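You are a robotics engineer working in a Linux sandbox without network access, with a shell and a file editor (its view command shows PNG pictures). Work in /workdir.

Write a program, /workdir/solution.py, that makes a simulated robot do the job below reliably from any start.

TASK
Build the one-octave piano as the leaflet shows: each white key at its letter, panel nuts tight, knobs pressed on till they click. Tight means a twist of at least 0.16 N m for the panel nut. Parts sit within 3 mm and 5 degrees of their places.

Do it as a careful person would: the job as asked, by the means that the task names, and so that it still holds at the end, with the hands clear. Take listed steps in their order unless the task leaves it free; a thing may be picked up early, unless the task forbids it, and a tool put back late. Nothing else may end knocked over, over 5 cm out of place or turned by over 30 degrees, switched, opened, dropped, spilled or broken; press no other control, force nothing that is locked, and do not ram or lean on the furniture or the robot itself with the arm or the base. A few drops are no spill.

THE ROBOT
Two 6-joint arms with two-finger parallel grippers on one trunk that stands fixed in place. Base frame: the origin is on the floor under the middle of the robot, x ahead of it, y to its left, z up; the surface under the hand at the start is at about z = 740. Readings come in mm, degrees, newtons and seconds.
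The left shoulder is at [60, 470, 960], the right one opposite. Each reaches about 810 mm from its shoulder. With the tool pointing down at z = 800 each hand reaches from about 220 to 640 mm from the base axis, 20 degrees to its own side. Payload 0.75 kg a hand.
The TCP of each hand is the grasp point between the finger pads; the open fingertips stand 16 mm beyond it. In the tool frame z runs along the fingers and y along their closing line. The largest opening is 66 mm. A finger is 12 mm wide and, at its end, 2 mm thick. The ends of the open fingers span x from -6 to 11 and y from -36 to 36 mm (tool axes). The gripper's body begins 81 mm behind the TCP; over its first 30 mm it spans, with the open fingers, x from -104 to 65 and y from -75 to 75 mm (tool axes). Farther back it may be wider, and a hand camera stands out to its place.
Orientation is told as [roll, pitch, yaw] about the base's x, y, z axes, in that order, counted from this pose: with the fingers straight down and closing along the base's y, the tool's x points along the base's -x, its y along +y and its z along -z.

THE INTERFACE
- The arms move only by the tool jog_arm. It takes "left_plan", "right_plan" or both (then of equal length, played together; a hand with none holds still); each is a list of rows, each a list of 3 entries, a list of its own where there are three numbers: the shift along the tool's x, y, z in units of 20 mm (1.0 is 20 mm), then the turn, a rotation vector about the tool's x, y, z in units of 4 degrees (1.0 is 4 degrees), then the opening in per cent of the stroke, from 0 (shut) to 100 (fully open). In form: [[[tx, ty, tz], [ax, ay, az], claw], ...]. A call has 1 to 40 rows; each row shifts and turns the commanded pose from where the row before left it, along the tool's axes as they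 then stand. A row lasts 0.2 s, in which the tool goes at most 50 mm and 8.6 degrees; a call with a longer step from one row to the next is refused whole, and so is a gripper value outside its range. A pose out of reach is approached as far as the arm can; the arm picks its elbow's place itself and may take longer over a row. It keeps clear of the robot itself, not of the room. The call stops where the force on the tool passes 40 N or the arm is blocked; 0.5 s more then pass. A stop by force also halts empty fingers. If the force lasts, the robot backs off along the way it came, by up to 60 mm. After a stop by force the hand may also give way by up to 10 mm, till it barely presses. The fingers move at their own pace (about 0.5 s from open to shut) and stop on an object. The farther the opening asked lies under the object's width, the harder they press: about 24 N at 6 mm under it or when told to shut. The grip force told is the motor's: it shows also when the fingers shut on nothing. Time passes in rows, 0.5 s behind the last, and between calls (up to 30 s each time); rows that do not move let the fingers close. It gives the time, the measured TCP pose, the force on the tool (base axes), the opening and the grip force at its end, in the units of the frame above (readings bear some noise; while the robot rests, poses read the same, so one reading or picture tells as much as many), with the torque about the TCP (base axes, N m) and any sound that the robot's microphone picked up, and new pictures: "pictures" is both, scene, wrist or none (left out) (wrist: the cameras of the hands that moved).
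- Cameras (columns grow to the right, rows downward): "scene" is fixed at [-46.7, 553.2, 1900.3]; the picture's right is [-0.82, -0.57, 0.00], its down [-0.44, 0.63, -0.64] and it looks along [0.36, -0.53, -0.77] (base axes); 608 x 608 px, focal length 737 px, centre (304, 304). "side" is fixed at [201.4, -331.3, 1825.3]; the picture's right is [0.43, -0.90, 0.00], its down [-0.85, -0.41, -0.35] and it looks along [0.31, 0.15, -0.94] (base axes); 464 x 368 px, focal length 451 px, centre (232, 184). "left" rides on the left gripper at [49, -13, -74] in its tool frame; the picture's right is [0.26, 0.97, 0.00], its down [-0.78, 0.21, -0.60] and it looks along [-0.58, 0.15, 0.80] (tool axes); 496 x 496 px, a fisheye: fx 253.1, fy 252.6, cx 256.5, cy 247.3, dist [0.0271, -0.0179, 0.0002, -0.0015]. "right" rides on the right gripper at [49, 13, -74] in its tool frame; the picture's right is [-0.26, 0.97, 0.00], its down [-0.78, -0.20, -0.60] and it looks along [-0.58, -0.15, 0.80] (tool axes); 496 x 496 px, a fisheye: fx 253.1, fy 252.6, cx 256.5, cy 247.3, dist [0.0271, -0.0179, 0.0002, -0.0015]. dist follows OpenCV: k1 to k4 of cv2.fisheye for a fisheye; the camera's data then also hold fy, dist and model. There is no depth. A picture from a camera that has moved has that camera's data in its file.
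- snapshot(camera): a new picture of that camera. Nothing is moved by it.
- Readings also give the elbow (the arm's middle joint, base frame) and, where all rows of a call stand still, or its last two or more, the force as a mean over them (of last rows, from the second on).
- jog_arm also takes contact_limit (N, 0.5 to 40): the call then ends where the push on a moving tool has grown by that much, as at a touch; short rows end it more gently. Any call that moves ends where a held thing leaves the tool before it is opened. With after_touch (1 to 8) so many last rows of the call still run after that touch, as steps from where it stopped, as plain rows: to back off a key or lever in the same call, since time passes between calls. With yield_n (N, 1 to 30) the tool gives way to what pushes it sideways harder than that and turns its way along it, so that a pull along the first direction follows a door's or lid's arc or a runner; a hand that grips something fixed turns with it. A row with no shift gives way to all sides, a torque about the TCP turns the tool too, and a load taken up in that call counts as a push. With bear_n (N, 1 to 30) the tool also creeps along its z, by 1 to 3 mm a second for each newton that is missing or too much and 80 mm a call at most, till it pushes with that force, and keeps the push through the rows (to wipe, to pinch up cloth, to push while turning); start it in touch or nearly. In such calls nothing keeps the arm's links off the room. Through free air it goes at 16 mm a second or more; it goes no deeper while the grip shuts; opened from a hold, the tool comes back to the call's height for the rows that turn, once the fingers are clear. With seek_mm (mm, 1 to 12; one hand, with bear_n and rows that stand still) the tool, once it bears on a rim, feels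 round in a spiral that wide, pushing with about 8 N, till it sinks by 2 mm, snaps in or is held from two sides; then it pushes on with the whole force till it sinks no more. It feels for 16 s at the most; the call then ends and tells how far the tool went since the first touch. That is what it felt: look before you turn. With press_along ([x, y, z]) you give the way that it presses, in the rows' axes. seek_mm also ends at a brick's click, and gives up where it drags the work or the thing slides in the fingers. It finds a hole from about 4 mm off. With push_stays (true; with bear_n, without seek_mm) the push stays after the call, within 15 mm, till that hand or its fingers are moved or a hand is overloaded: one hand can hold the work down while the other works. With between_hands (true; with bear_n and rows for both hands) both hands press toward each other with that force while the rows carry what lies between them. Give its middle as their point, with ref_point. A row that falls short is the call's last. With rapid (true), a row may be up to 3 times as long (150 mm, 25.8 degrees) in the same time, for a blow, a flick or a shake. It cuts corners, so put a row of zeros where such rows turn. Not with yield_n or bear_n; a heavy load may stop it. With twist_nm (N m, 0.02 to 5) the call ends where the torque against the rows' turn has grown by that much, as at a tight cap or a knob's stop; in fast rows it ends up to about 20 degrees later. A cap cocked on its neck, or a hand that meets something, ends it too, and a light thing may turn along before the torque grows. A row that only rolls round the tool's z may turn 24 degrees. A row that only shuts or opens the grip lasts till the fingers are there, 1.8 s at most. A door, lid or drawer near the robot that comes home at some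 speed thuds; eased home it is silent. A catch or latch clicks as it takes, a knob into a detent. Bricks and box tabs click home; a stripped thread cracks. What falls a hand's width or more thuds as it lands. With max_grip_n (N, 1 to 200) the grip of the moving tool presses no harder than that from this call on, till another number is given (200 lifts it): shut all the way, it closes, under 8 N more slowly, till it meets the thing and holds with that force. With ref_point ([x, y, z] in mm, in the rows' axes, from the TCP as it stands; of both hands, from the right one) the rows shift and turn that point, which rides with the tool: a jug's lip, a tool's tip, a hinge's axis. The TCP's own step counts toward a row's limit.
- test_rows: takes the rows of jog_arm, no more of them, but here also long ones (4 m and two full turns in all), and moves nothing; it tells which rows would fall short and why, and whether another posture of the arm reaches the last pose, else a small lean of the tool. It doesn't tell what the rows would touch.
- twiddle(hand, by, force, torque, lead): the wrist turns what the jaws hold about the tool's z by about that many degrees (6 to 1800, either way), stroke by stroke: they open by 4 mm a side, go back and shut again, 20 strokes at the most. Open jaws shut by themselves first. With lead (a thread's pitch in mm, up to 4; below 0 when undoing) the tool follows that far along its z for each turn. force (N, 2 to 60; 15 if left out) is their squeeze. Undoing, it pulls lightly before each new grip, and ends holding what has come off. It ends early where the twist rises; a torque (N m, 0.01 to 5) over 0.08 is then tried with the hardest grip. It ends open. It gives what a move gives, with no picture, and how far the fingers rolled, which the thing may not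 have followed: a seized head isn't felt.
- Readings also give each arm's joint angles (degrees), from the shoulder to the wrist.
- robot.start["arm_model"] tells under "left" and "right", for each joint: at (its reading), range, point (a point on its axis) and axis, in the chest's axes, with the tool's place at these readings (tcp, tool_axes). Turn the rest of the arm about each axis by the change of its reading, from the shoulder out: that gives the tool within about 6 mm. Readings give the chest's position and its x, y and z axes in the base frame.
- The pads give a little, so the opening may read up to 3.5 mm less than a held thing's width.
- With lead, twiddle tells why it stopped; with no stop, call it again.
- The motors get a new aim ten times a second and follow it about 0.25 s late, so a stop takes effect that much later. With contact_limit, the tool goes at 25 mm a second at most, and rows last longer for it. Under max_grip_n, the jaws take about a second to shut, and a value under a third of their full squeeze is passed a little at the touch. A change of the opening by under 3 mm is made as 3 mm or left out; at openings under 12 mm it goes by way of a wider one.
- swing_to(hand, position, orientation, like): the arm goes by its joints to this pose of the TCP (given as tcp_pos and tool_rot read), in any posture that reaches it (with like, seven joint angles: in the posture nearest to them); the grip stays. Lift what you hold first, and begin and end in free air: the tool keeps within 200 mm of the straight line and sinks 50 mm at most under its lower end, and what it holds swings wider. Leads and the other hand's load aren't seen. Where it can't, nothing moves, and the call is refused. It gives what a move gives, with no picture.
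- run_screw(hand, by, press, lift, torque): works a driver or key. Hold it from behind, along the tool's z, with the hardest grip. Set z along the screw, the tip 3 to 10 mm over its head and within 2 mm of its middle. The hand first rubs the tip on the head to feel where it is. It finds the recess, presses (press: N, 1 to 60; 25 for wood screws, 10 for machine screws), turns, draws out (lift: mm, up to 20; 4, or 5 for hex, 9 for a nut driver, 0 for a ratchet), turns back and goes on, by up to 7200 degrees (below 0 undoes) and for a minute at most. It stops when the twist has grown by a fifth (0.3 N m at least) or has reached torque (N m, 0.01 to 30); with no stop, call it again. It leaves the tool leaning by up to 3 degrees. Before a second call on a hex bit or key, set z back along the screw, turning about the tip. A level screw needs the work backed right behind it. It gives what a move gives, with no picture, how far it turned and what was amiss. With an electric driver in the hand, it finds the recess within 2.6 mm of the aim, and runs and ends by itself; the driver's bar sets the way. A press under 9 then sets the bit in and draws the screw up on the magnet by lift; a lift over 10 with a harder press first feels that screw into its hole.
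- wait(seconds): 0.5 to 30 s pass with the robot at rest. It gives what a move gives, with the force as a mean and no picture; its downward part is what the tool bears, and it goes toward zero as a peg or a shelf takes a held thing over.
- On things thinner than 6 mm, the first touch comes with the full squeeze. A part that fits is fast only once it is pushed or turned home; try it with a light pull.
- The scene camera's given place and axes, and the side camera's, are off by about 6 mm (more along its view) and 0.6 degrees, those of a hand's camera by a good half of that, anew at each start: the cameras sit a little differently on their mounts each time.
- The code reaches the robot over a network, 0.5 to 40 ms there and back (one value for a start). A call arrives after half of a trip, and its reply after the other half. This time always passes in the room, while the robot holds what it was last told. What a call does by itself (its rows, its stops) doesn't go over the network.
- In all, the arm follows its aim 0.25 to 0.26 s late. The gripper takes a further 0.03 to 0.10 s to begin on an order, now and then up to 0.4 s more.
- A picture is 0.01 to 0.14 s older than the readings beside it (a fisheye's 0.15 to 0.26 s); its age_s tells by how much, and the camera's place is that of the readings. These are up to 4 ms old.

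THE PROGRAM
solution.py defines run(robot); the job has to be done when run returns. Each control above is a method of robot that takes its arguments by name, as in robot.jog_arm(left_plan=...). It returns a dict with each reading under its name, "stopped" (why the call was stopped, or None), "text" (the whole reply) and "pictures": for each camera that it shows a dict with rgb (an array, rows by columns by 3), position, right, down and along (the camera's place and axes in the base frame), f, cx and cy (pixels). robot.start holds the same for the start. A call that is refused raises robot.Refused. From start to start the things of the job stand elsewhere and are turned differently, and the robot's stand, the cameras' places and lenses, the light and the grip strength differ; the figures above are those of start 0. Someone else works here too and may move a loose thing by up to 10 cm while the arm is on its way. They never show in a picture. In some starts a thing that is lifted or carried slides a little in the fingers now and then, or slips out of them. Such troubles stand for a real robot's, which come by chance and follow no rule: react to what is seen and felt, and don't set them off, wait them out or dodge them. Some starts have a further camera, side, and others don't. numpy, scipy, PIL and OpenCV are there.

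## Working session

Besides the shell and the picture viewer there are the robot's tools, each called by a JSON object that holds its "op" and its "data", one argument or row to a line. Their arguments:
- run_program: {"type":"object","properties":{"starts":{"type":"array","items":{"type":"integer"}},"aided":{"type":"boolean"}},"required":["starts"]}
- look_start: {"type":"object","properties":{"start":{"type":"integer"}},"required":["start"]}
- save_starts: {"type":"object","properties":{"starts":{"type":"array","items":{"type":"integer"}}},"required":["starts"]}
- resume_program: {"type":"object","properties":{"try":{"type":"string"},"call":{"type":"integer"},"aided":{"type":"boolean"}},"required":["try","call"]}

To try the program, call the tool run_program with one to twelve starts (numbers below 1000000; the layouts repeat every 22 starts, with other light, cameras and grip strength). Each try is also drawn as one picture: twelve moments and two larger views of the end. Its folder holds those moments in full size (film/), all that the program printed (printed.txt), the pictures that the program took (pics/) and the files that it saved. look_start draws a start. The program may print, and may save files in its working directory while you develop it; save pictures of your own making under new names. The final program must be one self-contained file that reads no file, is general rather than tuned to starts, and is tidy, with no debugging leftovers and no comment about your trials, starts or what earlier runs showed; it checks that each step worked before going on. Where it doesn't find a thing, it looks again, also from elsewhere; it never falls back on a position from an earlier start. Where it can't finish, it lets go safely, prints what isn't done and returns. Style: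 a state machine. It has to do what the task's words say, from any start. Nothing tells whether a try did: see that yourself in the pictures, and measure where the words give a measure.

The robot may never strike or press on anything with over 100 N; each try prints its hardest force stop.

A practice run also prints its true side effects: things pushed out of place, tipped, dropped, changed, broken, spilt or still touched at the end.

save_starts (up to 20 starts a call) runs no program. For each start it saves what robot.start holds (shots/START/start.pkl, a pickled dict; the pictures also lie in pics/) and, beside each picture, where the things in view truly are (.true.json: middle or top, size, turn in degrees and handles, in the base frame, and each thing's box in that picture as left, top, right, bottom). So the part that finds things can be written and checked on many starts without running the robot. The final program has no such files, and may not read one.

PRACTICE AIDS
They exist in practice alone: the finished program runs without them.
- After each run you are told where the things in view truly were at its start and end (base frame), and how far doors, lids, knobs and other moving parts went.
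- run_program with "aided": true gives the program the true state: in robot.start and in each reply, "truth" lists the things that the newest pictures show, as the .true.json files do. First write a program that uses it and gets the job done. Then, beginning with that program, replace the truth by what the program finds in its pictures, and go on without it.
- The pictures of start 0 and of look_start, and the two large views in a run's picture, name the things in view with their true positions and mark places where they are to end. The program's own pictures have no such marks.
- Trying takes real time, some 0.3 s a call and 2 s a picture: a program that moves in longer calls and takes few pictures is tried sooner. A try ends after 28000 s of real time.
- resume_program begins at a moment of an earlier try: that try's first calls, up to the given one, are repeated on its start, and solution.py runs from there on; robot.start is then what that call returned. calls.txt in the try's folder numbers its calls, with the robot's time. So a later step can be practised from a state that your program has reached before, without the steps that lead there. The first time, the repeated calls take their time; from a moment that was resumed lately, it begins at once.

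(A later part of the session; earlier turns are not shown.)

```bash
cd /workdir; cat lib/40_world.py
```

```text
# ---------------------------------------------------------------- what is where

JOINT_DOUBT = np.array([0.6, 0.7, 0.7, 2.5, 2.5, 3.0])
STAND_DOUBT = np.array([4.5, 4.5, 3.0, 0.35, 0.35, 0.0])
POSTURE_DOUBT = np.array([0.7, 0.7, 0.9, 0.22, 0.22, 0.12])
READING_DOUBT = np.array([0.15, 0.15, 0.12, 0.05, 0.05, 0.05])
FREE = 1e3
LYING = np.array([FREE, FREE, 0.1, 0.05, 0.05, FREE])


class Hand:
    """The true pose of a tool: the readings with steady errors of stand and joints, and a rest that changes with posture."""

    def __init__(self, side, slot, q):
        self.side, self.slot, self.q = side, slice(slot, slot + 18), q
        self.errors, self.mount, self.parent = np.zeros((3, 6)), None, None
        self.shoulder = shift(*SHOULDER[side])

    @property
    def stand(self):
        return self.shoulder @ twist(self.errors[0]) @ inv(self.shoulder)

    @property
    def pose(self):
        return self.stand @ forward(self.side, self.q + self.errors[1]) @ twist(self.errors[2])

    @property
    def camera(self):
        return self.pose @ self.mount

    def readings_for(self, T):
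        return inverse(self.side, inv(self.stand) @ T @ inv(twist(self.errors[2]))) - self.errors[1]

    def freedom(self):
        return np.hstack([adjoint(inv(self.pose) @ self.shoulder), jacobian(self.side, self.q + self.errors[1]), np.eye(6)])

    def correct(self, change):
        self.errors = self.errors + change.reshape(3, 6)


class Thing:
    """A piece of the kit, with its pose on the table, in a hand or in the case."""

    def __init__(self, part, slot):
        self.part, self.slot = part, slice(slot, slot + 6)
        self.parent, self.local, self.found = None, None, False
        self.agreement, self.edges, self.misses = 0.0, 0.0, 0
        self.letters, self.nearest = np.zeros(len(WHITES)), np.inf

    @property
    def shape(self):
        return self.part.shape

    @property
    def pose(self):
        return self.local if self.parent is None else self.parent.pose @ self.local

    @property
    def least_edges(self):
        return 6 if self.shape.round else 0.3 * self.shape.radius

    def freedom(self):
        return np.eye(6)

    def correct(self, change):
        if self.local is not None:
            self.local = self.local @ twist(change)


class World:
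    """One Kalman filter over the errors of both arms and the poses of all things."""

    def __init__(self, joints):
        self.hands = {side: Hand(side, 18 * i, q) for i, (side, q) in enumerate(joints.items())}
        self.things = [Thing(part, 36 + 6 * i) for i, part in enumerate([CASE, *LEAFLET])]
        self.case = self.things[0]
        self.nodes = [*self.hands.values(), *self.things]
        self.P = np.diag(np.r_[np.tile(np.r_[STAND_DOUBT, JOINT_DOUBT, POSTURE_DOUBT], 2), np.zeros(6 * len(self.things))] ** 2)
        self.fixtures, self.front, self.case_at_first = {}, None, None

    def thing(self, part):
        return next(t for t in self.things if t.part is part)

    def seated(self):
        return [t for t in self.things if t.found and t.parent is self.case]

    def obstacles(self, without=()):
        """Shapes and poses of all that a hand must not touch."""
        things = [t for t in self.things if t.found and t not in without]
        pins = [(PINS, self.case.pose)] if self.case in things else []
        return [(t.shape, t.pose) for t in things] + pins + [f for f in self.fixtures.items() if f[0] not in without]

    def note_fixtures(self):
        """Where the parts first lay tells where the table reaches and where battens and leaflet stand."""
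        panel, case = self.thing(PANEL), self.case.pose
        if self.case_at_first is None:
            self.case_at_first = case
            self.fixtures[LEAFLET_STAND] = on_table(case[0, 3] + CASE.shape.hi[1] + 35, case[1, 3], 0)
        if panel.found and BATTENS not in self.fixtures:
            self.fixtures[BATTENS] = panel.pose
        if not self.seated():
            self.front = min(apply(t.pose, t.shape.edges[:, :3])[:, 0].min() for t in self.things if t.found) + 5

    # ---- the filter

    def sway(self, node):
        """How the state's errors move a hand or thing, as a twist of the base frame."""
        S = np.zeros((6, len(self.P)))
        while node is not None:
            S[:, node.slot] = adjoint(node.pose) @ node.freedom()
            node = node.parent
        return S

    def relative(self, thing, other_sway):
        return adjoint(inv(thing.pose)) @ (self.sway(thing) - other_sway)

    def correct(self, change):
        for node in self.nodes:
            node.correct(change[node.slot])

    def save(self):
        return self.P.copy(), [dict(vars(node)) for node in self.nodes]

    def restore(self, saved):
        self.P = saved[0].copy()
        for node, fields in zip(self.nodes, saved[1]):
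            vars(node).update(fields)

    def gain(self, H, information):
        return self.P @ H.T @ np.linalg.inv(np.eye(len(H)) + information @ H @ self.P @ H.T)

    def shrink(self, H, information):
        self.P = self.P - self.gain(H, information) @ information @ H @ self.P
        self.P = (self.P + self.P.T) / 2

    def tell(self, thing, pose, sigma, against=None):
        """Take in that a thing has this pose, to sigma in its own axes, against a hand, a thing or the table."""
        information, total = np.diag(1 / np.square(sigma)), np.zeros(len(self.P))
        for _ in range(3):
            H = self.relative(thing, self.sway(against))
            error = untwist(inv(thing.pose) @ (pose if against is None else against.pose @ pose))
            change = self.gain(H, information) @ information @ (error + H @ total) - total
            self.correct(change)
            total += change
        self.shrink(H, information)

    def loosen(self, thing, sigma, about=np.eye(4)):
        """A thing may have moved by sigma, in the axes of a frame that is given in its own."""
        A = adjoint(about) * sigma
        self.P[thing.slot, thing.slot] += A @ A.T

    def put(self, thing, pose, sigma, parent=None):
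        """Forget what was known of a thing's pose and begin anew."""
        self.P[thing.slot, :] = self.P[:, thing.slot] = 0
        thing.parent, thing.local = parent, pose if parent is None else inv(parent.pose) @ pose
        thing.found, thing.misses = True, 0
        self.loosen(thing, sigma)

    def attach(self, thing, parent):
        """From now on the thing moves with this hand or thing, or lies still."""
        A = np.eye(len(self.P))
        A[thing.slot] = self.relative(thing, self.sway(parent))
        self.P = A @ self.P @ A.T
        thing.parent, thing.local = parent, thing.pose if parent is None else inv(parent.pose) @ thing.pose

    def moved(self, hand, q):
        step = untwist(inv(forward(hand.side, hand.q)) @ forward(hand.side, q))
        keep, rest = math.exp(-norm(step[:3]) / 120 - norm(step[3:]) / 30), slice(hand.slot.stop - 6, hand.slot.stop)
        hand.q, hand.errors = q, hand.errors * [[1], [1], [keep]]
        self.P[rest, :] *= keep
        self.P[:, rest] *= keep
        self.P[rest, rest] += np.diag((1 - keep ** 2) * POSTURE_DOUBT ** 2 + READING_DOUBT ** 2)

    # ---- pictures

    def scene(self, hand, things):
        back = inv(hand.camera)
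        return [(t.shape, back @ t.pose) for t in things]

    def others(self, hand, thing=None):
        return self.scene(hand, [t for t in self.things if t.found and t is not thing])

    def look(self, hand, view, focus=None):
        """Take in a picture, catch up with what has slid, drop what has gone and seek what is missing."""
        if not (self.observe(hand, view) if self.case.found else self.find_case(hand, view)) and not self.case.found:
            return False
        changed = False
        for thing in self.things:
            if thing.found and thing.edges > thing.least_edges and thing.agreement < (0.5 if thing is focus else 0.3):
                changed |= self.catch_up(hand, view, thing, thing is focus)
            elif thing.edges > thing.least_edges:
                thing.misses = 0
        for thing in self.things:
            if thing.found and thing.parent is None and thing.agreement > 0.4:
                changed |= self.read_letter(hand, view, thing)
        if self.search(hand, view) or changed:
            self.observe(hand, view)
        return True

    def catch_up(self, hand, view, thing, urgent):
        """Seek a thing that the picture does not bear out, close to where it was; True if its state changed."""
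        sigma = (2.5, 2.5, 2.5, 5, 3, 3) if thing.parent is not None else (5, 7, 0.3, 0.1, 0.1, 5)
        T, agreement, edges = fit(view, thing.shape, inv(hand.camera) @ thing.pose, sigma, self.others(hand, thing), scatter=True)
        if agreement > max(0.45, thing.agreement + 0.12) and edges > thing.least_edges:
            self.put(thing, hand.camera @ T, np.multiply(sigma, 0.3), thing.parent)
            return True
        thing.misses += (thing.agreement < 0.3) * (2 if urgent else 1)
        thing.found = thing.misses < 2 or thing.parent is not None
        return not thing.found

    def find_wall(self, views):
        """The dark joint between table and wall, from pictures with their cameras' poses."""
        x, y = np.arange(330, 750, 5.0), np.arange(-800, -540, 2.0)
        valleys = []
        for view, camera in views:
            uv = view.project(apply(inv(camera), np.stack(np.broadcast_arrays(x[:, None], y, TABLE_Z), -1)))
            level = np.ma.array(np.log(view.colours(uv, 0.6).mean(2).clip(0) + 5), mask=~view.sees(uv))
            valleys.append(2 * level[:, 8:-8] - level[:, 16:] - level[:, :-16])
        depth = np.ma.median(np.ma.vstack(valleys), 0).filled(0)
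        if depth.min() < -0.2:
            self.fixtures[WALL] = on_table(500, y[8 + depth.argmin()], 0)

    def observe(self, hand, view):
        """Take in a picture, from other guesses too if the camera's place is doubtful; True if the picture fits."""
        before, best, rng = self.save(), (-1.0, None), np.random.default_rng(0)
        guess, (variance, axes) = np.zeros(len(self.P)), np.linalg.eigh(self.P)
        for _ in range(14):
            quality, doubtful = self.refine(hand, view, guess)
            if not doubtful or quality > 0.62:
                return quality > 0.4
            best = max(best, (quality, self.save()), key=lambda b: b[0])
            self.restore(before)
            guess = axes @ (np.sqrt(np.abs(variance)) * rng.normal(size=len(guess)))
        if best[0] > 0.5:
            self.restore(best[1])
        return best[0] > 0.5

    def refine(self, hand, view, guess):
        """Fit all found things to a picture.  Give the share of edges that agree, and whether most began far off."""
        things, total, doubtful = [t for t in self.things if t.found], guess.copy(), None
        self.correct(guess)
        for t in self.things:
            t.agreement = t.edges = 0.0
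        for (scale, reach), finer in zip((*STAGES, (1, 2.5)), (10, 4, 0, 0)):
            scene, sway, last = self.scene(hand, things), self.sway(hand), reach < 3
            H = np.array([self.relative(t, sway) for t in things])
            distance = np.array([max(norm(apply(T, shape.middle)), 80) for shape, T in scene])
            variance = np.einsum('tij,tij->ti', H @ self.P, H) * [[1] * 3 + [math.radians(t.shape.radius) ** 2] * 3 for t in things]
            doubt = 2 * np.sqrt(np.abs(variance.sum(1))) * view.focal[0] / distance
            which = [i for i, t in enumerate(things) if doubt[i] >= finer and distance[i] < 520 and not (last and t.agreement < 0.3)]
            doubtful = doubt[distance < 520].min(initial=np.inf) > 10 if doubtful is None else doubtful
            if not which:
                continue
            probes = Probes(view, scene, which, scale, reach, learn=last)
            stack, change = H[which].reshape(-1, len(self.P)), np.zeros(len(self.P))
            for spread in spreads(scale, reach):
                found, w = probes.nearest((probes.slope * (H @ change)[probes.thing]).sum(1), spread)
                blocks = [self.evidence(probes, i, found, w / scale ** 2, distance[i]) for i in which]
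                information = block_diag(*[b[:, :6] for b in blocks])
                pull = np.concatenate([b[:, 6] for b in blocks])
                change = self.gain(stack, information) @ (pull + information @ stack @ total) - total
            if last:
                self.shrink(stack, information)
            elif scale == 1:
                at = (probes.slope * (H @ change)[probes.thing]).sum(1)
                for i in which:
                    things[i].agreement, things[i].edges = probes.agreement(at, i)
            self.correct(change)
            total += change
        return sum(t.agreement * t.edges for t in things) / (sum(t.edges for t in things) + 10), doubtful

    @staticmethod
    def evidence(probes, i, found, w, distance):
        """Information matrix and pull of one thing's edges, held to what the shape's own errors allow."""
        mine = probes.thing == i
        J = probes.slope[mine]
        block = (J.T * w[mine]) @ np.c_[J, found[mine]] * 5 / (1 + probes.strength[mine].sum() / 30)
        floor = np.array([0.05 + 0.0015 * distance] * 3 + [0.08] * 3) ** 2
        return np.linalg.solve(np.eye(6) + block[:, :6] * floor, block)

    def find_case(self, hand, view):
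        """Find the case in a picture whose camera is known only roughly; True if that worked."""
        before = self.save()
        for (x, y, yaw), half in itertools.product(TopView(view, hand.camera, [], 20).candidates(CASE.shape, 2, 0.3), (0, 180)):
            self.put(self.case, on_table(x, y, yaw + half), (15, 15, 0.05, 0.02, 0.02, 4))
            if self.observe(hand, view) and self.case.agreement > 0.58 and self.case.edges > 150:
                return True
            self.restore(before)
        return False

    def search(self, hand, view):
        """Look through a picture for the things that are missing; True if any turned up."""
        news, tops = False, {}
        for kind in dict.fromkeys(t.part.kind for t in self.things if not t.found):
            missing = [t for t in self.things if t.part.kind == kind and not t.found]
            z = BATTEN_HEIGHT if kind == 'panel' else 0
            height = 22 if kind in ('case', 'panel') else 10
            if height not in tops:
                tops[height] = TopView(view, hand.camera, self.others(hand), height)
            for x, y, yaw in tops[height].candidates(missing[0].shape, len(missing) + 2):
                best = self.examine(hand, view, missing[0].part, on_table(x, y, yaw, z)) if missing else None
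                if best and best[0].kind == kind:
                    part, pose = best
                    thing = next((t for t in missing if t.part is part), missing[0])
                    missing.remove(thing)
                    self.put(thing, pose @ shift(tail_x(part) - tail_x(thing.part)), (3, 3, 0.05, 0.02, 0.02, 2))
                    thing.letters, thing.nearest = np.zeros(len(WHITES)), np.inf
                    self.read_letter(hand, view, thing)
                    news, tops = True, {}
        return news

    def examine(self, hand, view, part, guess):
        """The part and pose that a place in the picture shows, or None."""
        camera, others, best = hand.camera, self.others(hand), (0.0, None, None)
        variants = [WHITES[i] for i in (0, 1, 2, 7)] if part.kind == 'white' else [NUTS[0], *KNOBS] if part.shape.round else [part]
        for variant, half in itertools.product(variants, (0,) if part.shape.round else (0, 180)):
            start = inv(camera) @ guess @ turn(2, half) @ shift(-0.7 * tail_x(variant))
            T, agreement, edges = fit(view, variant.shape, start, (5, 7, 0.5, 0.2, 0.2, 5), others, scatter=True)
            lo, hi = variant.shape.lo - 4, variant.shape.hi + 4
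            score = agreement + likeness(view, variant.shape, T, (lo[0], hi[0], lo[1], hi[1], min(hi[2] - 4, 12)), others)
            if edges > 0.5 * variant.shape.radius * 200 / norm(T[:3, 3]) and score > best[0]:
                best = score, variant, camera @ T
        if best[0] < 1.2:
            return None
        return best[1], on_table(*best[2][:2, 3], yaw_of(best[2]), guess[2, 3] - TABLE_Z)

    def read_letter(self, hand, view, thing):
        """Weigh the letters that a loose white key may bear, and share them out anew; True if any changed."""
        T = inv(hand.camera) @ thing.pose
        letter = apply(T, [(x, y, KEY_HEIGHT) for x in (-6, 6) for y in (-57, -45)])
        distance = norm(letter.mean(0))
        if thing.part.kind != 'white' or distance > 0.85 * thing.nearest or not view.sees(view.project(letter)).all():
            return False
        others, scores = self.others(hand, thing), []
        for part in WHITES:
            fitted, agreement, _ = fit(view, part.shape, T @ shift(tail_x(thing.part) - tail_x(part)), (1, 1.5, 0.5, 0.2, 0.2, 1), others)
            scores.append(agreement + likeness(view, part.shape, fitted, (-9, 9, -60, -42, KEY_HEIGHT), others))
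        thing.letters += (np.array(scores) - max(scores)) * (200 / distance) ** 2
        thing.nearest = min(thing.nearest, distance)
        loose = [t for t in self.things if t.part.kind == 'white' and t.parent is None]
        parts = [t.part for t in loose]
        votes = [[t.letters[WHITE_NAMES.index(p.name)] * t.found for p in parts] for t in loose]
        for t, k in zip(loose, linear_sum_assignment(votes, maximize=True)[1]):
            if t.found and parts[k] is not t.part:
                t.local = t.local @ shift(tail_x(t.part) - tail_x(parts[k]))
                self.loosen(t, (1.5, 0.5, 0, 0, 0, 1))
            t.part = parts[k]
        return parts != [t.part for t in loose]
```

```bash
cd /workdir; cat lib/50_arm.py lib/60_plan.py
```

```text
# ---------------------------------------------------------------- moving an arm

class Trouble(Exception):
    """A step did not work."""


def line(side, start, end, step):
    """Poses on the straight way between two tool poses, turning the way round that the wrist can."""
    D = Rotation.from_matrix(end[:3, :3] @ start[:3, :3].T)
    change = inverse(side, end) - inverse(side, start)
    spin = math.degrees(2 * math.atan2(*D.as_quat()[2:]))
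    spin += 360 * round((change[0] - change[5] - spin) / 360)
    swing = untwist(turn(2, -spin) @ frame(D.as_matrix()))
    n = int(max(norm(end[:3, 3] - start[:3, 3]) / step, math.hypot(spin, norm(swing)) / min(5.0, step / 3))) + 1
    return [frame((turn(2, u * spin) @ twist(u * swing) @ start)[:3, :3], start[:3, 3] + u * (end[:3, 3] - start[:3, 3]))
            for u in np.arange(1, n + 1) / n]


class Arm:
    """Drives one soft arm to true poses.  It aims beyond each joint's sag and friction, and learns both."""
    FULL_GAP = 66.0

    def __init__(self, robot, world, side):
        self.robot, self.world, self.side, self.hand = robot, world, side, world.hands[side]
        self.sag = np.array([0.0, -0.78, -0.4, 0.0, -0.1, 0.0])
        self.friction = np.array([0.13, 0.55, 0.45, 0.12, 0.17, 0.1])
        self.opening, self.reply = self.FULL_GAP, robot.start
        self.aim, self.aim_known = self.reading(robot.start, side), False

    @staticmethod
    def reading(reply, side):
        return frame(Rotation.from_euler('xyz', reply[side + '_tool_rot'], degrees=True).as_matrix(), reply[side + '_tcp_pos']) @ DOWN

    @property
    def pose(self):
        return self.hand.pose

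    @property
    def gap(self):
        return self.reply[self.side + '_finger_gap']

    def call(self, control, **arguments):
        self.reply = getattr(self.robot, control)(**arguments)
        self.world.moved(self.hand, inverse(self.side, self.reading(self.reply, self.side)))
        return self.reply

    def lose_aim(self):
        """After a call that steered by itself, the commanded pose can only be guessed."""
        self.aim, self.aim_known = forward(self.side, self.hand.q + self.sag), False

    def regain_aim(self):
        if not self.aim_known:
            self.aim, self.aim_known = forward(self.side, self.hand.q + self.sag), True
            angles = Rotation.from_matrix((self.aim @ DOWN)[:3, :3]).as_euler('xyz', degrees=True)
            self.call('swing_to', hand=self.side, position=self.aim[:3, 3].tolist(), orientation=angles.tolist(),
                      like=list(self.reply[self.side + '_joint angles']))

    def send(self, aims, picture=False, **options):
        """Play commanded poses as rows; True if they all ran."""
        rows = []
        for aim in aims:
            step = untwist(inv(self.aim) @ aim)
            n = int(max(norm(step[:3]) / 48, norm(step[3:]) / 8.3)) + 1
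            for k in range(n):
                step = untwist(inv(self.aim) @ aim) / (n - k)
                rows.append([(step[:3] / 20).tolist(), (step[3:] / 4).tolist(), 100 * float(min(self.opening / self.FULL_GAP, 1))])
                self.aim = self.aim @ twist(step)
        while rows:
            batch, rows = rows[:40], rows[40:]
            self.call('jog_arm', **{self.side + '_plan': batch}, pictures='wrist' if picture and not rows else 'none', **options)
            if self.reply['stopped']:
                self.lose_aim()
                return False
        return True

    def follow(self, poses, picture=False, free=True):
        """Lead the tool through true poses.  In free air, where it comes to rest teaches sag and friction."""
        q = np.vstack([self.hand.q, self.hand.readings_for(np.array(poses))])
        way = np.clip((q[1:] - q[np.maximum(np.arange(len(poses)) - 1, 0)]) / 0.04, -1, 1)
        aims = [forward(self.side, v) for v in q[1:] + self.sag + way * self.friction]
        if not self.send(aims + aims[-1:] * (3 if picture else 1), picture):
            raise Trouble(f'the {self.side} arm was stopped ({self.reply["stopped"]})')
        if free:
            short = np.clip(q[-1] - self.hand.q, -0.6, 0.6) * (np.abs(way[-1]) > 0.9) * (1, 1, 1, 0.4, 0.4, 0.4)
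            self.sag += 0.45 * short
            self.friction = np.clip(self.friction + 0.25 * short * way[-1], 0.04, (0.4, 1.4, 0.9, 0.3, 0.3, 0.3))

    def move(self, *goals, step=20.0, picture=False, free=True):
        """Go straight from goal to goal, slowing down before the last."""
        poses = [self.pose]
        for goal in goals:
            poses += line(self.side, poses[-1], goal, step)
        last = untwist(inv(poses[-1]) @ poses[-2])
        if norm(last[:3]) > 5 or norm(last[3:]) > 1.5:
            poses[-1:-1] = [poses[-1] @ twist(u * last) for u in (0.35, 0.08)]
        self.follow(poses[1:], picture, free)

    def miss(self, goal, points):
        """How far these points of the tool lie from where the goal has them; height counts half."""
        return norm((apply(self.pose, points) - apply(goal, points)) * (1, 1, 0.5)).max()

    def settle(self, goal, points, within, tries=6):
        """Aim anew till the tool rests close to a pose."""
        for _ in range(tries):
            if self.miss(goal, points) < within:
                break
            self.follow([goal])

    def stay(self, rows=3, picture=False):
        self.send([self.aim] * rows, picture)

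    def set_opening(self, opening, picture=False):
        self.opening = opening
        self.stay(6, picture)

    def view(self):
        """The newest picture of this hand."""
        pictures = self.reply['pictures'] if self.side in self.reply['pictures'] else self.robot.snapshot(camera=self.side)['pictures']
        return View(pictures[self.side])


# ---------------------------------------------------------------- grips, ways and free room

TIP = np.array([3.7, 0.0, 16.0])
JOINT_MARGIN = np.array([5, 1.2, 5, 5, 4, 5])
EASY_REACH = 572.0
HOVER, RELEASE = 42.0, 4.0
Grip = namedtuple('Grip', 'tool held width span cost final')
Leg = namedtuple('Leg', 'side grip opening spot')


def pinches(x, y, z, headings, width, cost, final=True, leans=range(-30, 46, 5)):
    """Grips with the fingertips at one place of a part, the camera toward each heading, at every lean toward it."""
    found = []
    for heading, lean in itertools.product(headings, leans):
        tool = shift(x, y, z + 5 * abs(math.sin(math.radians(lean)))) @ turn(2, heading) @ turn(1, lean) @ turn(0, 180) @ shift(*-TIP)
        found.append(Grip(tool, tool, width, width, cost + (lean / 16) ** 2, final and abs(lean) < 26))
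    return found


@functools.cache
def grips(part):
    found = []
    if part.kind == 'white':
        x, width = tail_x(part), float(np.ptp(part.shape.boxes[-3, 0]))
        for y, z, heading in itertools.product((-12, 3, 16, 27), (3, 7), (-90, 90)):
            found += pinches(x, y, z, [heading], width, ((y - 10) / 16) ** 2 + z / 4 + 2 * (heading > 0))
        found += pinches(0, -45, 3, (-90, 90), 22.6, 5, False) + pinches(x, 50, 3, (-90, 90), width, 3, False)
        found += pinches(x, 45.3, 14.5, (0, 180), 13, 5, False)
    elif part.kind == 'black':
        for y, heading in itertools.product((-25, -12, 0), (-90, 90)):
            found += pinches(0, y, 14.5, [heading], 9.5, ((y - 8) / 16) ** 2 + 1.5 * (heading > 0))
        for y in (-30, 8, 32):
            found += pinches(0, y, 3, (-90, 90), 11.7, ((y - 8) / 20) ** 2, False)
        found += pinches(0, 24.9, 14.5, (0, 180), 13, 4, False)
    elif part.kind == 'board':
        for x in (-45, -30, -15, 0, 15, 30, 45):
            found += pinches(x, 8.9, 3, (0, 180), 12.4, (x / 22) ** 2)
    elif part.kind == 'panel':
        for x in (-25, 0, 25):
            found += pinches(x, 0, 1.2, (0, 180), 58, (x / 20) ** 2)
    elif part.kind == 'case':
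        leans = (-20, -10, 0, 10, 20)
        for side in (-1, 1):
            for x in (25, 70):
                found += pinches(side * x, -79.9, 13.2, (0, 180), 4.2, 1, leans=leans) + pinches(side * x, 79, 36, (0, 180), 6, 0, leans=leans)
            for y, z in ((-68, 15), (-25, 15), (33, 37), (70, 37)):
                found += pinches(side * 107.5, y, z, (-90, 90), 21, 0, leans=leans)
    else:
        found = pinches(0, 0, 4, range(0, 360, 30), 2 * float(part.shape.hi[0]), 0, False)
        found = [g._replace(final=g.cost == 0) for g in found]
    return found


def skewed(grip, yaw, roll):
    """A grip that comes in askew, for the sake of reach; the part swings into line as the fingers shut."""
    tip, a, b = apply(grip.tool, TIP), math.radians(abs(yaw)), math.radians(abs(roll))
    span = round(grip.width / math.cos(a) + 22 * math.tan(a) + 16 * b)
    swing = turn(2, yaw) @ twist(np.r_[0, 0, 0, roll * np.cross(grip.tool[:3, 1], (0, 0, 1))])
    tool = shift(*tip + (0, 0, (span / 2 + 5) * b)) @ swing @ shift(*-tip) @ grip.tool
    return grip._replace(tool=tool, span=span, cost=grip.cost + (yaw / 11) ** 2 + (roll / 5) ** 2)


@functools.cache
def hand_points(gap):
    """Points on the skin of the fingers, the camera and the gripper's body."""
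    points = [(x, side * (gap / 2 + y), 16 - back) for back in (0, 3, 6, 9, 13, 18, 25, 35, 46) for side in (-1, 1)
              for x in np.linspace(-1.3 - 0.36 * back, 8.7 + 0.21 * back, 5) for y in (0, 1.8 + 0.42 * back)]
    points += itertools.product((-26, 0, 28), (-gap / 2 - 27, -gap / 2, gap / 2, gap / 2 + 27), (-45,))
    points += itertools.product((35, 65), (-30, 0, 30), (-66,))
    points += itertools.product(np.linspace(-104, 65, 7), np.linspace(-75, 75, 7), (-81,))
    points += itertools.product((-104, 65), (-75, 75), (-111,))
    return np.array(points)


def skin(shape):
    """Points on the edges of a shape."""
    return shape.edges[::3, :3]


def spread_out(poses, points):
    return points @ np.swapaxes(poses[:, :3, :3], 1, 2) + poses[:, None, :3, 3]


def raised(T, height):
    return shift(z=height) @ T


class Planner:
    """Chooses grips, ways and places that the arms reach and that touch nothing."""

    def __init__(self, world):
        self.world = world

    def clearance(self, X, without=(), up_to=20.0):
        """For each set of points, how far it stays from all known things."""
        least = np.full(X.shape[:2], up_to)
        for shape, T in self.world.obstacles(without):
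            local = (X - T[:3, 3]) @ T[:3, :3]
            near = ((local > shape.lo - up_to) & (local < shape.hi + up_to)).all(2)
            if near.any():
                least[near] = np.minimum(least[near], shape.distance(local[near]))
        return least.min(1, initial=up_to)

    def strain(self, side, tools):
        """A cost for nearing the ends of the joints at these poses and above them; infinite beyond."""
        q = self.world.hands[side].readings_for(np.stack([tools, raised(tools, HOVER)]))
        room = (np.minimum(q - JOINT_LOW, JOINT_HIGH - q) / JOINT_MARGIN - 1).min((0, 2))
        return np.where(room > 0, 3 * np.exp(-np.abs(room) / 1.8), np.inf)

    def rate(self, side, choices, pose, play, without=()):
        """The cost of having each grip, opened by play, on a part at this pose; infinite where it cannot be."""
        tools = pose @ np.array([g.tool for g in choices])
        cost = self.strain(side, tools)
        k = np.flatnonzero(np.isfinite(cost))
        if len(k):
            X = spread_out(tools[k], np.array([hand_points(min(choices[i].span + play, Arm.FULL_GAP)) for i in k]))
            room = np.minimum(self.clearance(X, without, 6.0), 1.5 * (X[..., 2].min(1) - TABLE_Z))
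            cost[k] += np.where(room > 0.2, 1.5 * np.exp(-np.abs(room) / 1.5), np.inf)
        return cost

    def pick_costs(self, side, thing, choices):
        """The cost of each grip on a thing where it lies, and the opening to come down with."""
        plays = np.array([12.0, 8.0, 5.0])
        costs = np.array([self.rate(side, choices, thing.pose, play) + (12 - play) / 4 for play in plays])
        return costs.min(0), np.array([g.span for g in choices]) + plays[costs.argmin(0)]

    def seat_costs(self, thing, choices):
        """The cost of each grip for fitting a part, and how high above its seat it has to be let go."""
        seat, drops = self.world.case.pose @ thing.part.seat, np.array([0.0, 3.0, 6.0])
        if thing.shape.round:
            return np.full(len(choices), self.rate('right', choices, seat, 8, [thing]).min()), np.zeros(len(choices))
        costs = np.array([self.rate('right', choices, raised(seat, drop), RELEASE, [thing]) + drop / 2 for drop in drops])
        return costs.min(0), drops[costs.argmin(0)]

    def leg(self, thing):
        """The next move of a part: straight to its seat, or to a spot on the table from where it can go there."""
        finals = [g for g in grips(thing.part) if g.final]
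        at_seat = self.seat_costs(thing, finals)[0] + [g.cost for g in finals]
        if not np.isfinite(at_seat).any():
            return None
        costs, openings = self.pick_costs('right', thing, finals)
        k = np.argmin(costs + at_seat)
        direct = Leg('right', finals[k], openings[k], None) if np.isfinite(costs[k] + at_seat[k]) else None
        if costs[k] + at_seat[k] < at_seat.min() + 6:
            return direct
        best = np.argsort(at_seat)[:12]
        cost, ferry = self.ferry(thing, [finals[i] for i in best], at_seat[best])
        return ferry if cost + 3 < costs[k] + at_seat[k] else direct

    def spots(self, thing):
        """Free places on the table, with a cost for a near neighbour."""
        yaws = [0] if thing.shape.round else range(0, 360, 20)
        poses = np.array([on_table(x, y, yaw) for x in range(290, 620, 25) for y in range(-500, 260, 25) for yaw in yaws])
        X = spread_out(poses, thing.shape.edges[::8, :3])
        on_top = X[:, :, 0].min(1) > self.world.front
        room = self.clearance(X[on_top], [thing], 25.0)
        return poses[on_top][room > 9], (25 - room[room > 9]) / 8

    def ferry(self, thing, finals, at_seat):
        """The cheapest way to a spot where one of these grips can be had: its cost and its leg."""
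        spots, crowded = self.spots(thing)
        after = np.array([self.strain('right', spots @ g.tool) + cost for g, cost in zip(finals, at_seat)]).min(0)
        after = np.where(np.isfinite(after), after, 30 + norm(spots[:, :2, 3] - SHOULDER['right'][:2]) / 20) + crowded
        after += norm(spots[:, :2, 3] - thing.pose[:2, 3]) / 300
        options = []
        for cost, side, grip, opening in self.picks(thing):
            total = cost / 2 + self.strain(side, spots @ grip.held) + after
            options += [(total[i], Leg(side, grip, opening, spots[i])) for i in np.argsort(total)[:10]]
        best = np.inf, None
        for cost, leg in sorted(options, key=lambda o: o[0])[:40]:
            cost += self.rate(leg.side, [leg.grip._replace(tool=leg.grip.held, span=leg.grip.width)], leg.spot, 10, [thing])[0]
            best = min(best, (cost, leg), key=lambda o: o[0])
        return best

    def picks(self, thing):
        """The best ways for either hand to take a thing, skewed ones only if need be: cost, side, grip and opening."""
        options, plain = [], grips(thing.part)
        for skews in ([], [(yaw, 0) for yaw in (-30, -15, 15, 30)], itertools.product((-30, -15, 0, 15, 30), (-15, 15))):
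            choices = [skewed(g, *skew) for skew in skews for g in plain if not g.final and thing.part.kind in ('white', 'black')]
            choices = choices if skews else plain
            for side in SHOULDER if choices else ():
                costs, openings = self.pick_costs(side, thing, choices)
                costs += [g.cost for g in choices]
                options += [(costs[k], side, choices[k], openings[k]) for k in np.argsort(costs)[:10] if np.isfinite(costs[k])]
            if any(option[0] < 14 for option in options):
                break
        return options

    def stretch(self, case_poses, parts):
        """How far the farthest of these seats lies from the right shoulder."""
        seats = spread_out(case_poses, np.array([part.seat[:3, 3] for part in parts]))
        return norm(seats[..., :2] - self.world.hands['right'].stand[:2, 3] - SHOULDER['right'][:2]).max(1)

    def pull(self, parts):
        """A pull that brings the seats nearer: the grip, its opening and the case's poses on the way; None if there is no room."""
        case, choices = self.world.case, grips(CASE)
        costs, openings = self.pick_costs('right', case, choices)
        costs += [g.cost for g in choices]
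        places = {tuple(apply(choices[k].tool, TIP)[:2].round()): k for k in np.argsort(-costs) if np.isfinite(costs[k])}
        rim, inside = np.vstack([CASE.shape.edges[::3, :3] * (1, 1, 0) + (0, 0, z) for z in (1, 18)]), [case, *self.world.seated()]
        rim = rim[(np.abs(rim[:, :2]) > CASE.shape.hi[:2] - 1).any(1)]
        margin = min(9.0, self.clearance(apply(case.pose, rim)[None], inside)[0] - 0.5)
        toward = math.degrees(math.atan2(*(SHOULDER['right'] - case.pose[:3, 3])[1::-1]))
        now, options = max(self.stretch(case.pose[None], parts)[0], EASY_REACH), []
        for (place, k), heading in itertools.product(places.items(), toward + np.arange(-75, 76, 15)):
            poses = self.slide(case.pose, np.array(place), heading)
            turned = np.abs([yaw_of(inv(self.world.case_at_first) @ T) for T in poses])
            free = (self.clearance(spread_out(poses, rim), inside, 10.0) > margin) & np.isfinite(self.strain('right', poses @ choices[k].tool))
            cost = np.maximum(self.stretch(poses, parts), EASY_REACH) + 0.6 * np.arange(len(poses)) + 0.3 * turned + 2 * costs[k]
            good = np.logical_and.accumulate(free & (turned < 22)) & (cost < now - 6)
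            options += [(cost[n], choices[k], openings[k], poses[:n + 1]) for n in np.flatnonzero(good) if n > 1]
        return next((o[1:] for o in sorted(options, key=lambda o: o[0])[:120] if self.leaves_room(o[3][-1])), None)

    def leaves_room(self, pose):
        """True if the parts that would lie close to the case at this pose could still be taken."""
        case, before = self.world.case, self.world.case.local
        gaps = [(t, *(CASE.shape.distance(apply(inv(T) @ t.pose, skin(t.shape))).min() for T in (pose, before)))
                for t in self.world.things[1:] if t.found and t.parent is None]
        case.local = pose
        try:
            return all(np.isfinite([self.rate(side, grips(t.part), t.pose, 10).min() for side in SHOULDER]).any()
                       for t, new, old in gaps if new < min(35, old - 2))
        finally:
            case.local = before

    @staticmethod
    def slide(pose, place, heading, step=6.0, gyration=150.0):
        """The poses of the case while one place of it is pulled along a straight line."""
        poses, way = [], step * turn(2, heading)[:3, 0]
        for _ in range(28):
            v = way @ pose[:3, :3]
            angle = math.degrees((place[0] * v[1] - place[1] * v[0]) / (gyration ** 2 + place @ place))
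            pose = shift(*way) @ pose @ shift(*place) @ turn(2, angle) @ shift(*-place)
            poses.append(pose)
        return np.array(poses)

    def within_reach(self, side, tool):
        """The pose, drawn toward the shoulder if the arm is too short for it."""
        inward = np.r_[(SHOULDER[side] - tool[:3, 3])[:2], 0]
        poses = np.array([shift(*(d * inward / norm(inward))) @ tool for d in range(0, 120, 2)])
        return poses[np.argmax(self.world.hands[side].readings_for(poses)[:, 2] > JOINT_LOW[2] + 1)]

    def hover(self, side, tool, gap):
        """A pose over a grip from which to look at it."""
        poses = np.array([self.within_reach(side, raised(tool, HOVER + more)) for more in range(0, 60, 8)])
        free = self.clearance(spread_out(poses, hand_points(gap)), [WALL, LEAFLET_STAND]) > 9
        return poses[np.argmax(free) if free.any() else -1]

    def way(self, side, goal, gap, held=None):
        """Goals for going up, across at the lowest safe height, and down to a pose."""
        start, points = self.world.hands[side].pose, hand_points(gap)
        if held:
            points = np.vstack([points, apply(held.local, skin(held.shape))])
        lowest = [apply(T, points)[:, 2].min() - TABLE_Z for T in (start, goal)]
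        for height in range(40, 150, 8):
            ends = [self.within_reach(side, raised(T, max(0, height - low))) for T, low in zip((start, goal), lowest)]
            X = spread_out(np.array([ends[0], *line(side, *ends, 10)]), points)
            if self.clearance(X[:, X[..., 2].min(0) < TABLE_Z + 90], [held, WALL, LEAFLET_STAND]).min() > 12 and X[..., 2].min() > TABLE_Z + 33:
                break
        return [*ends, goal]
```

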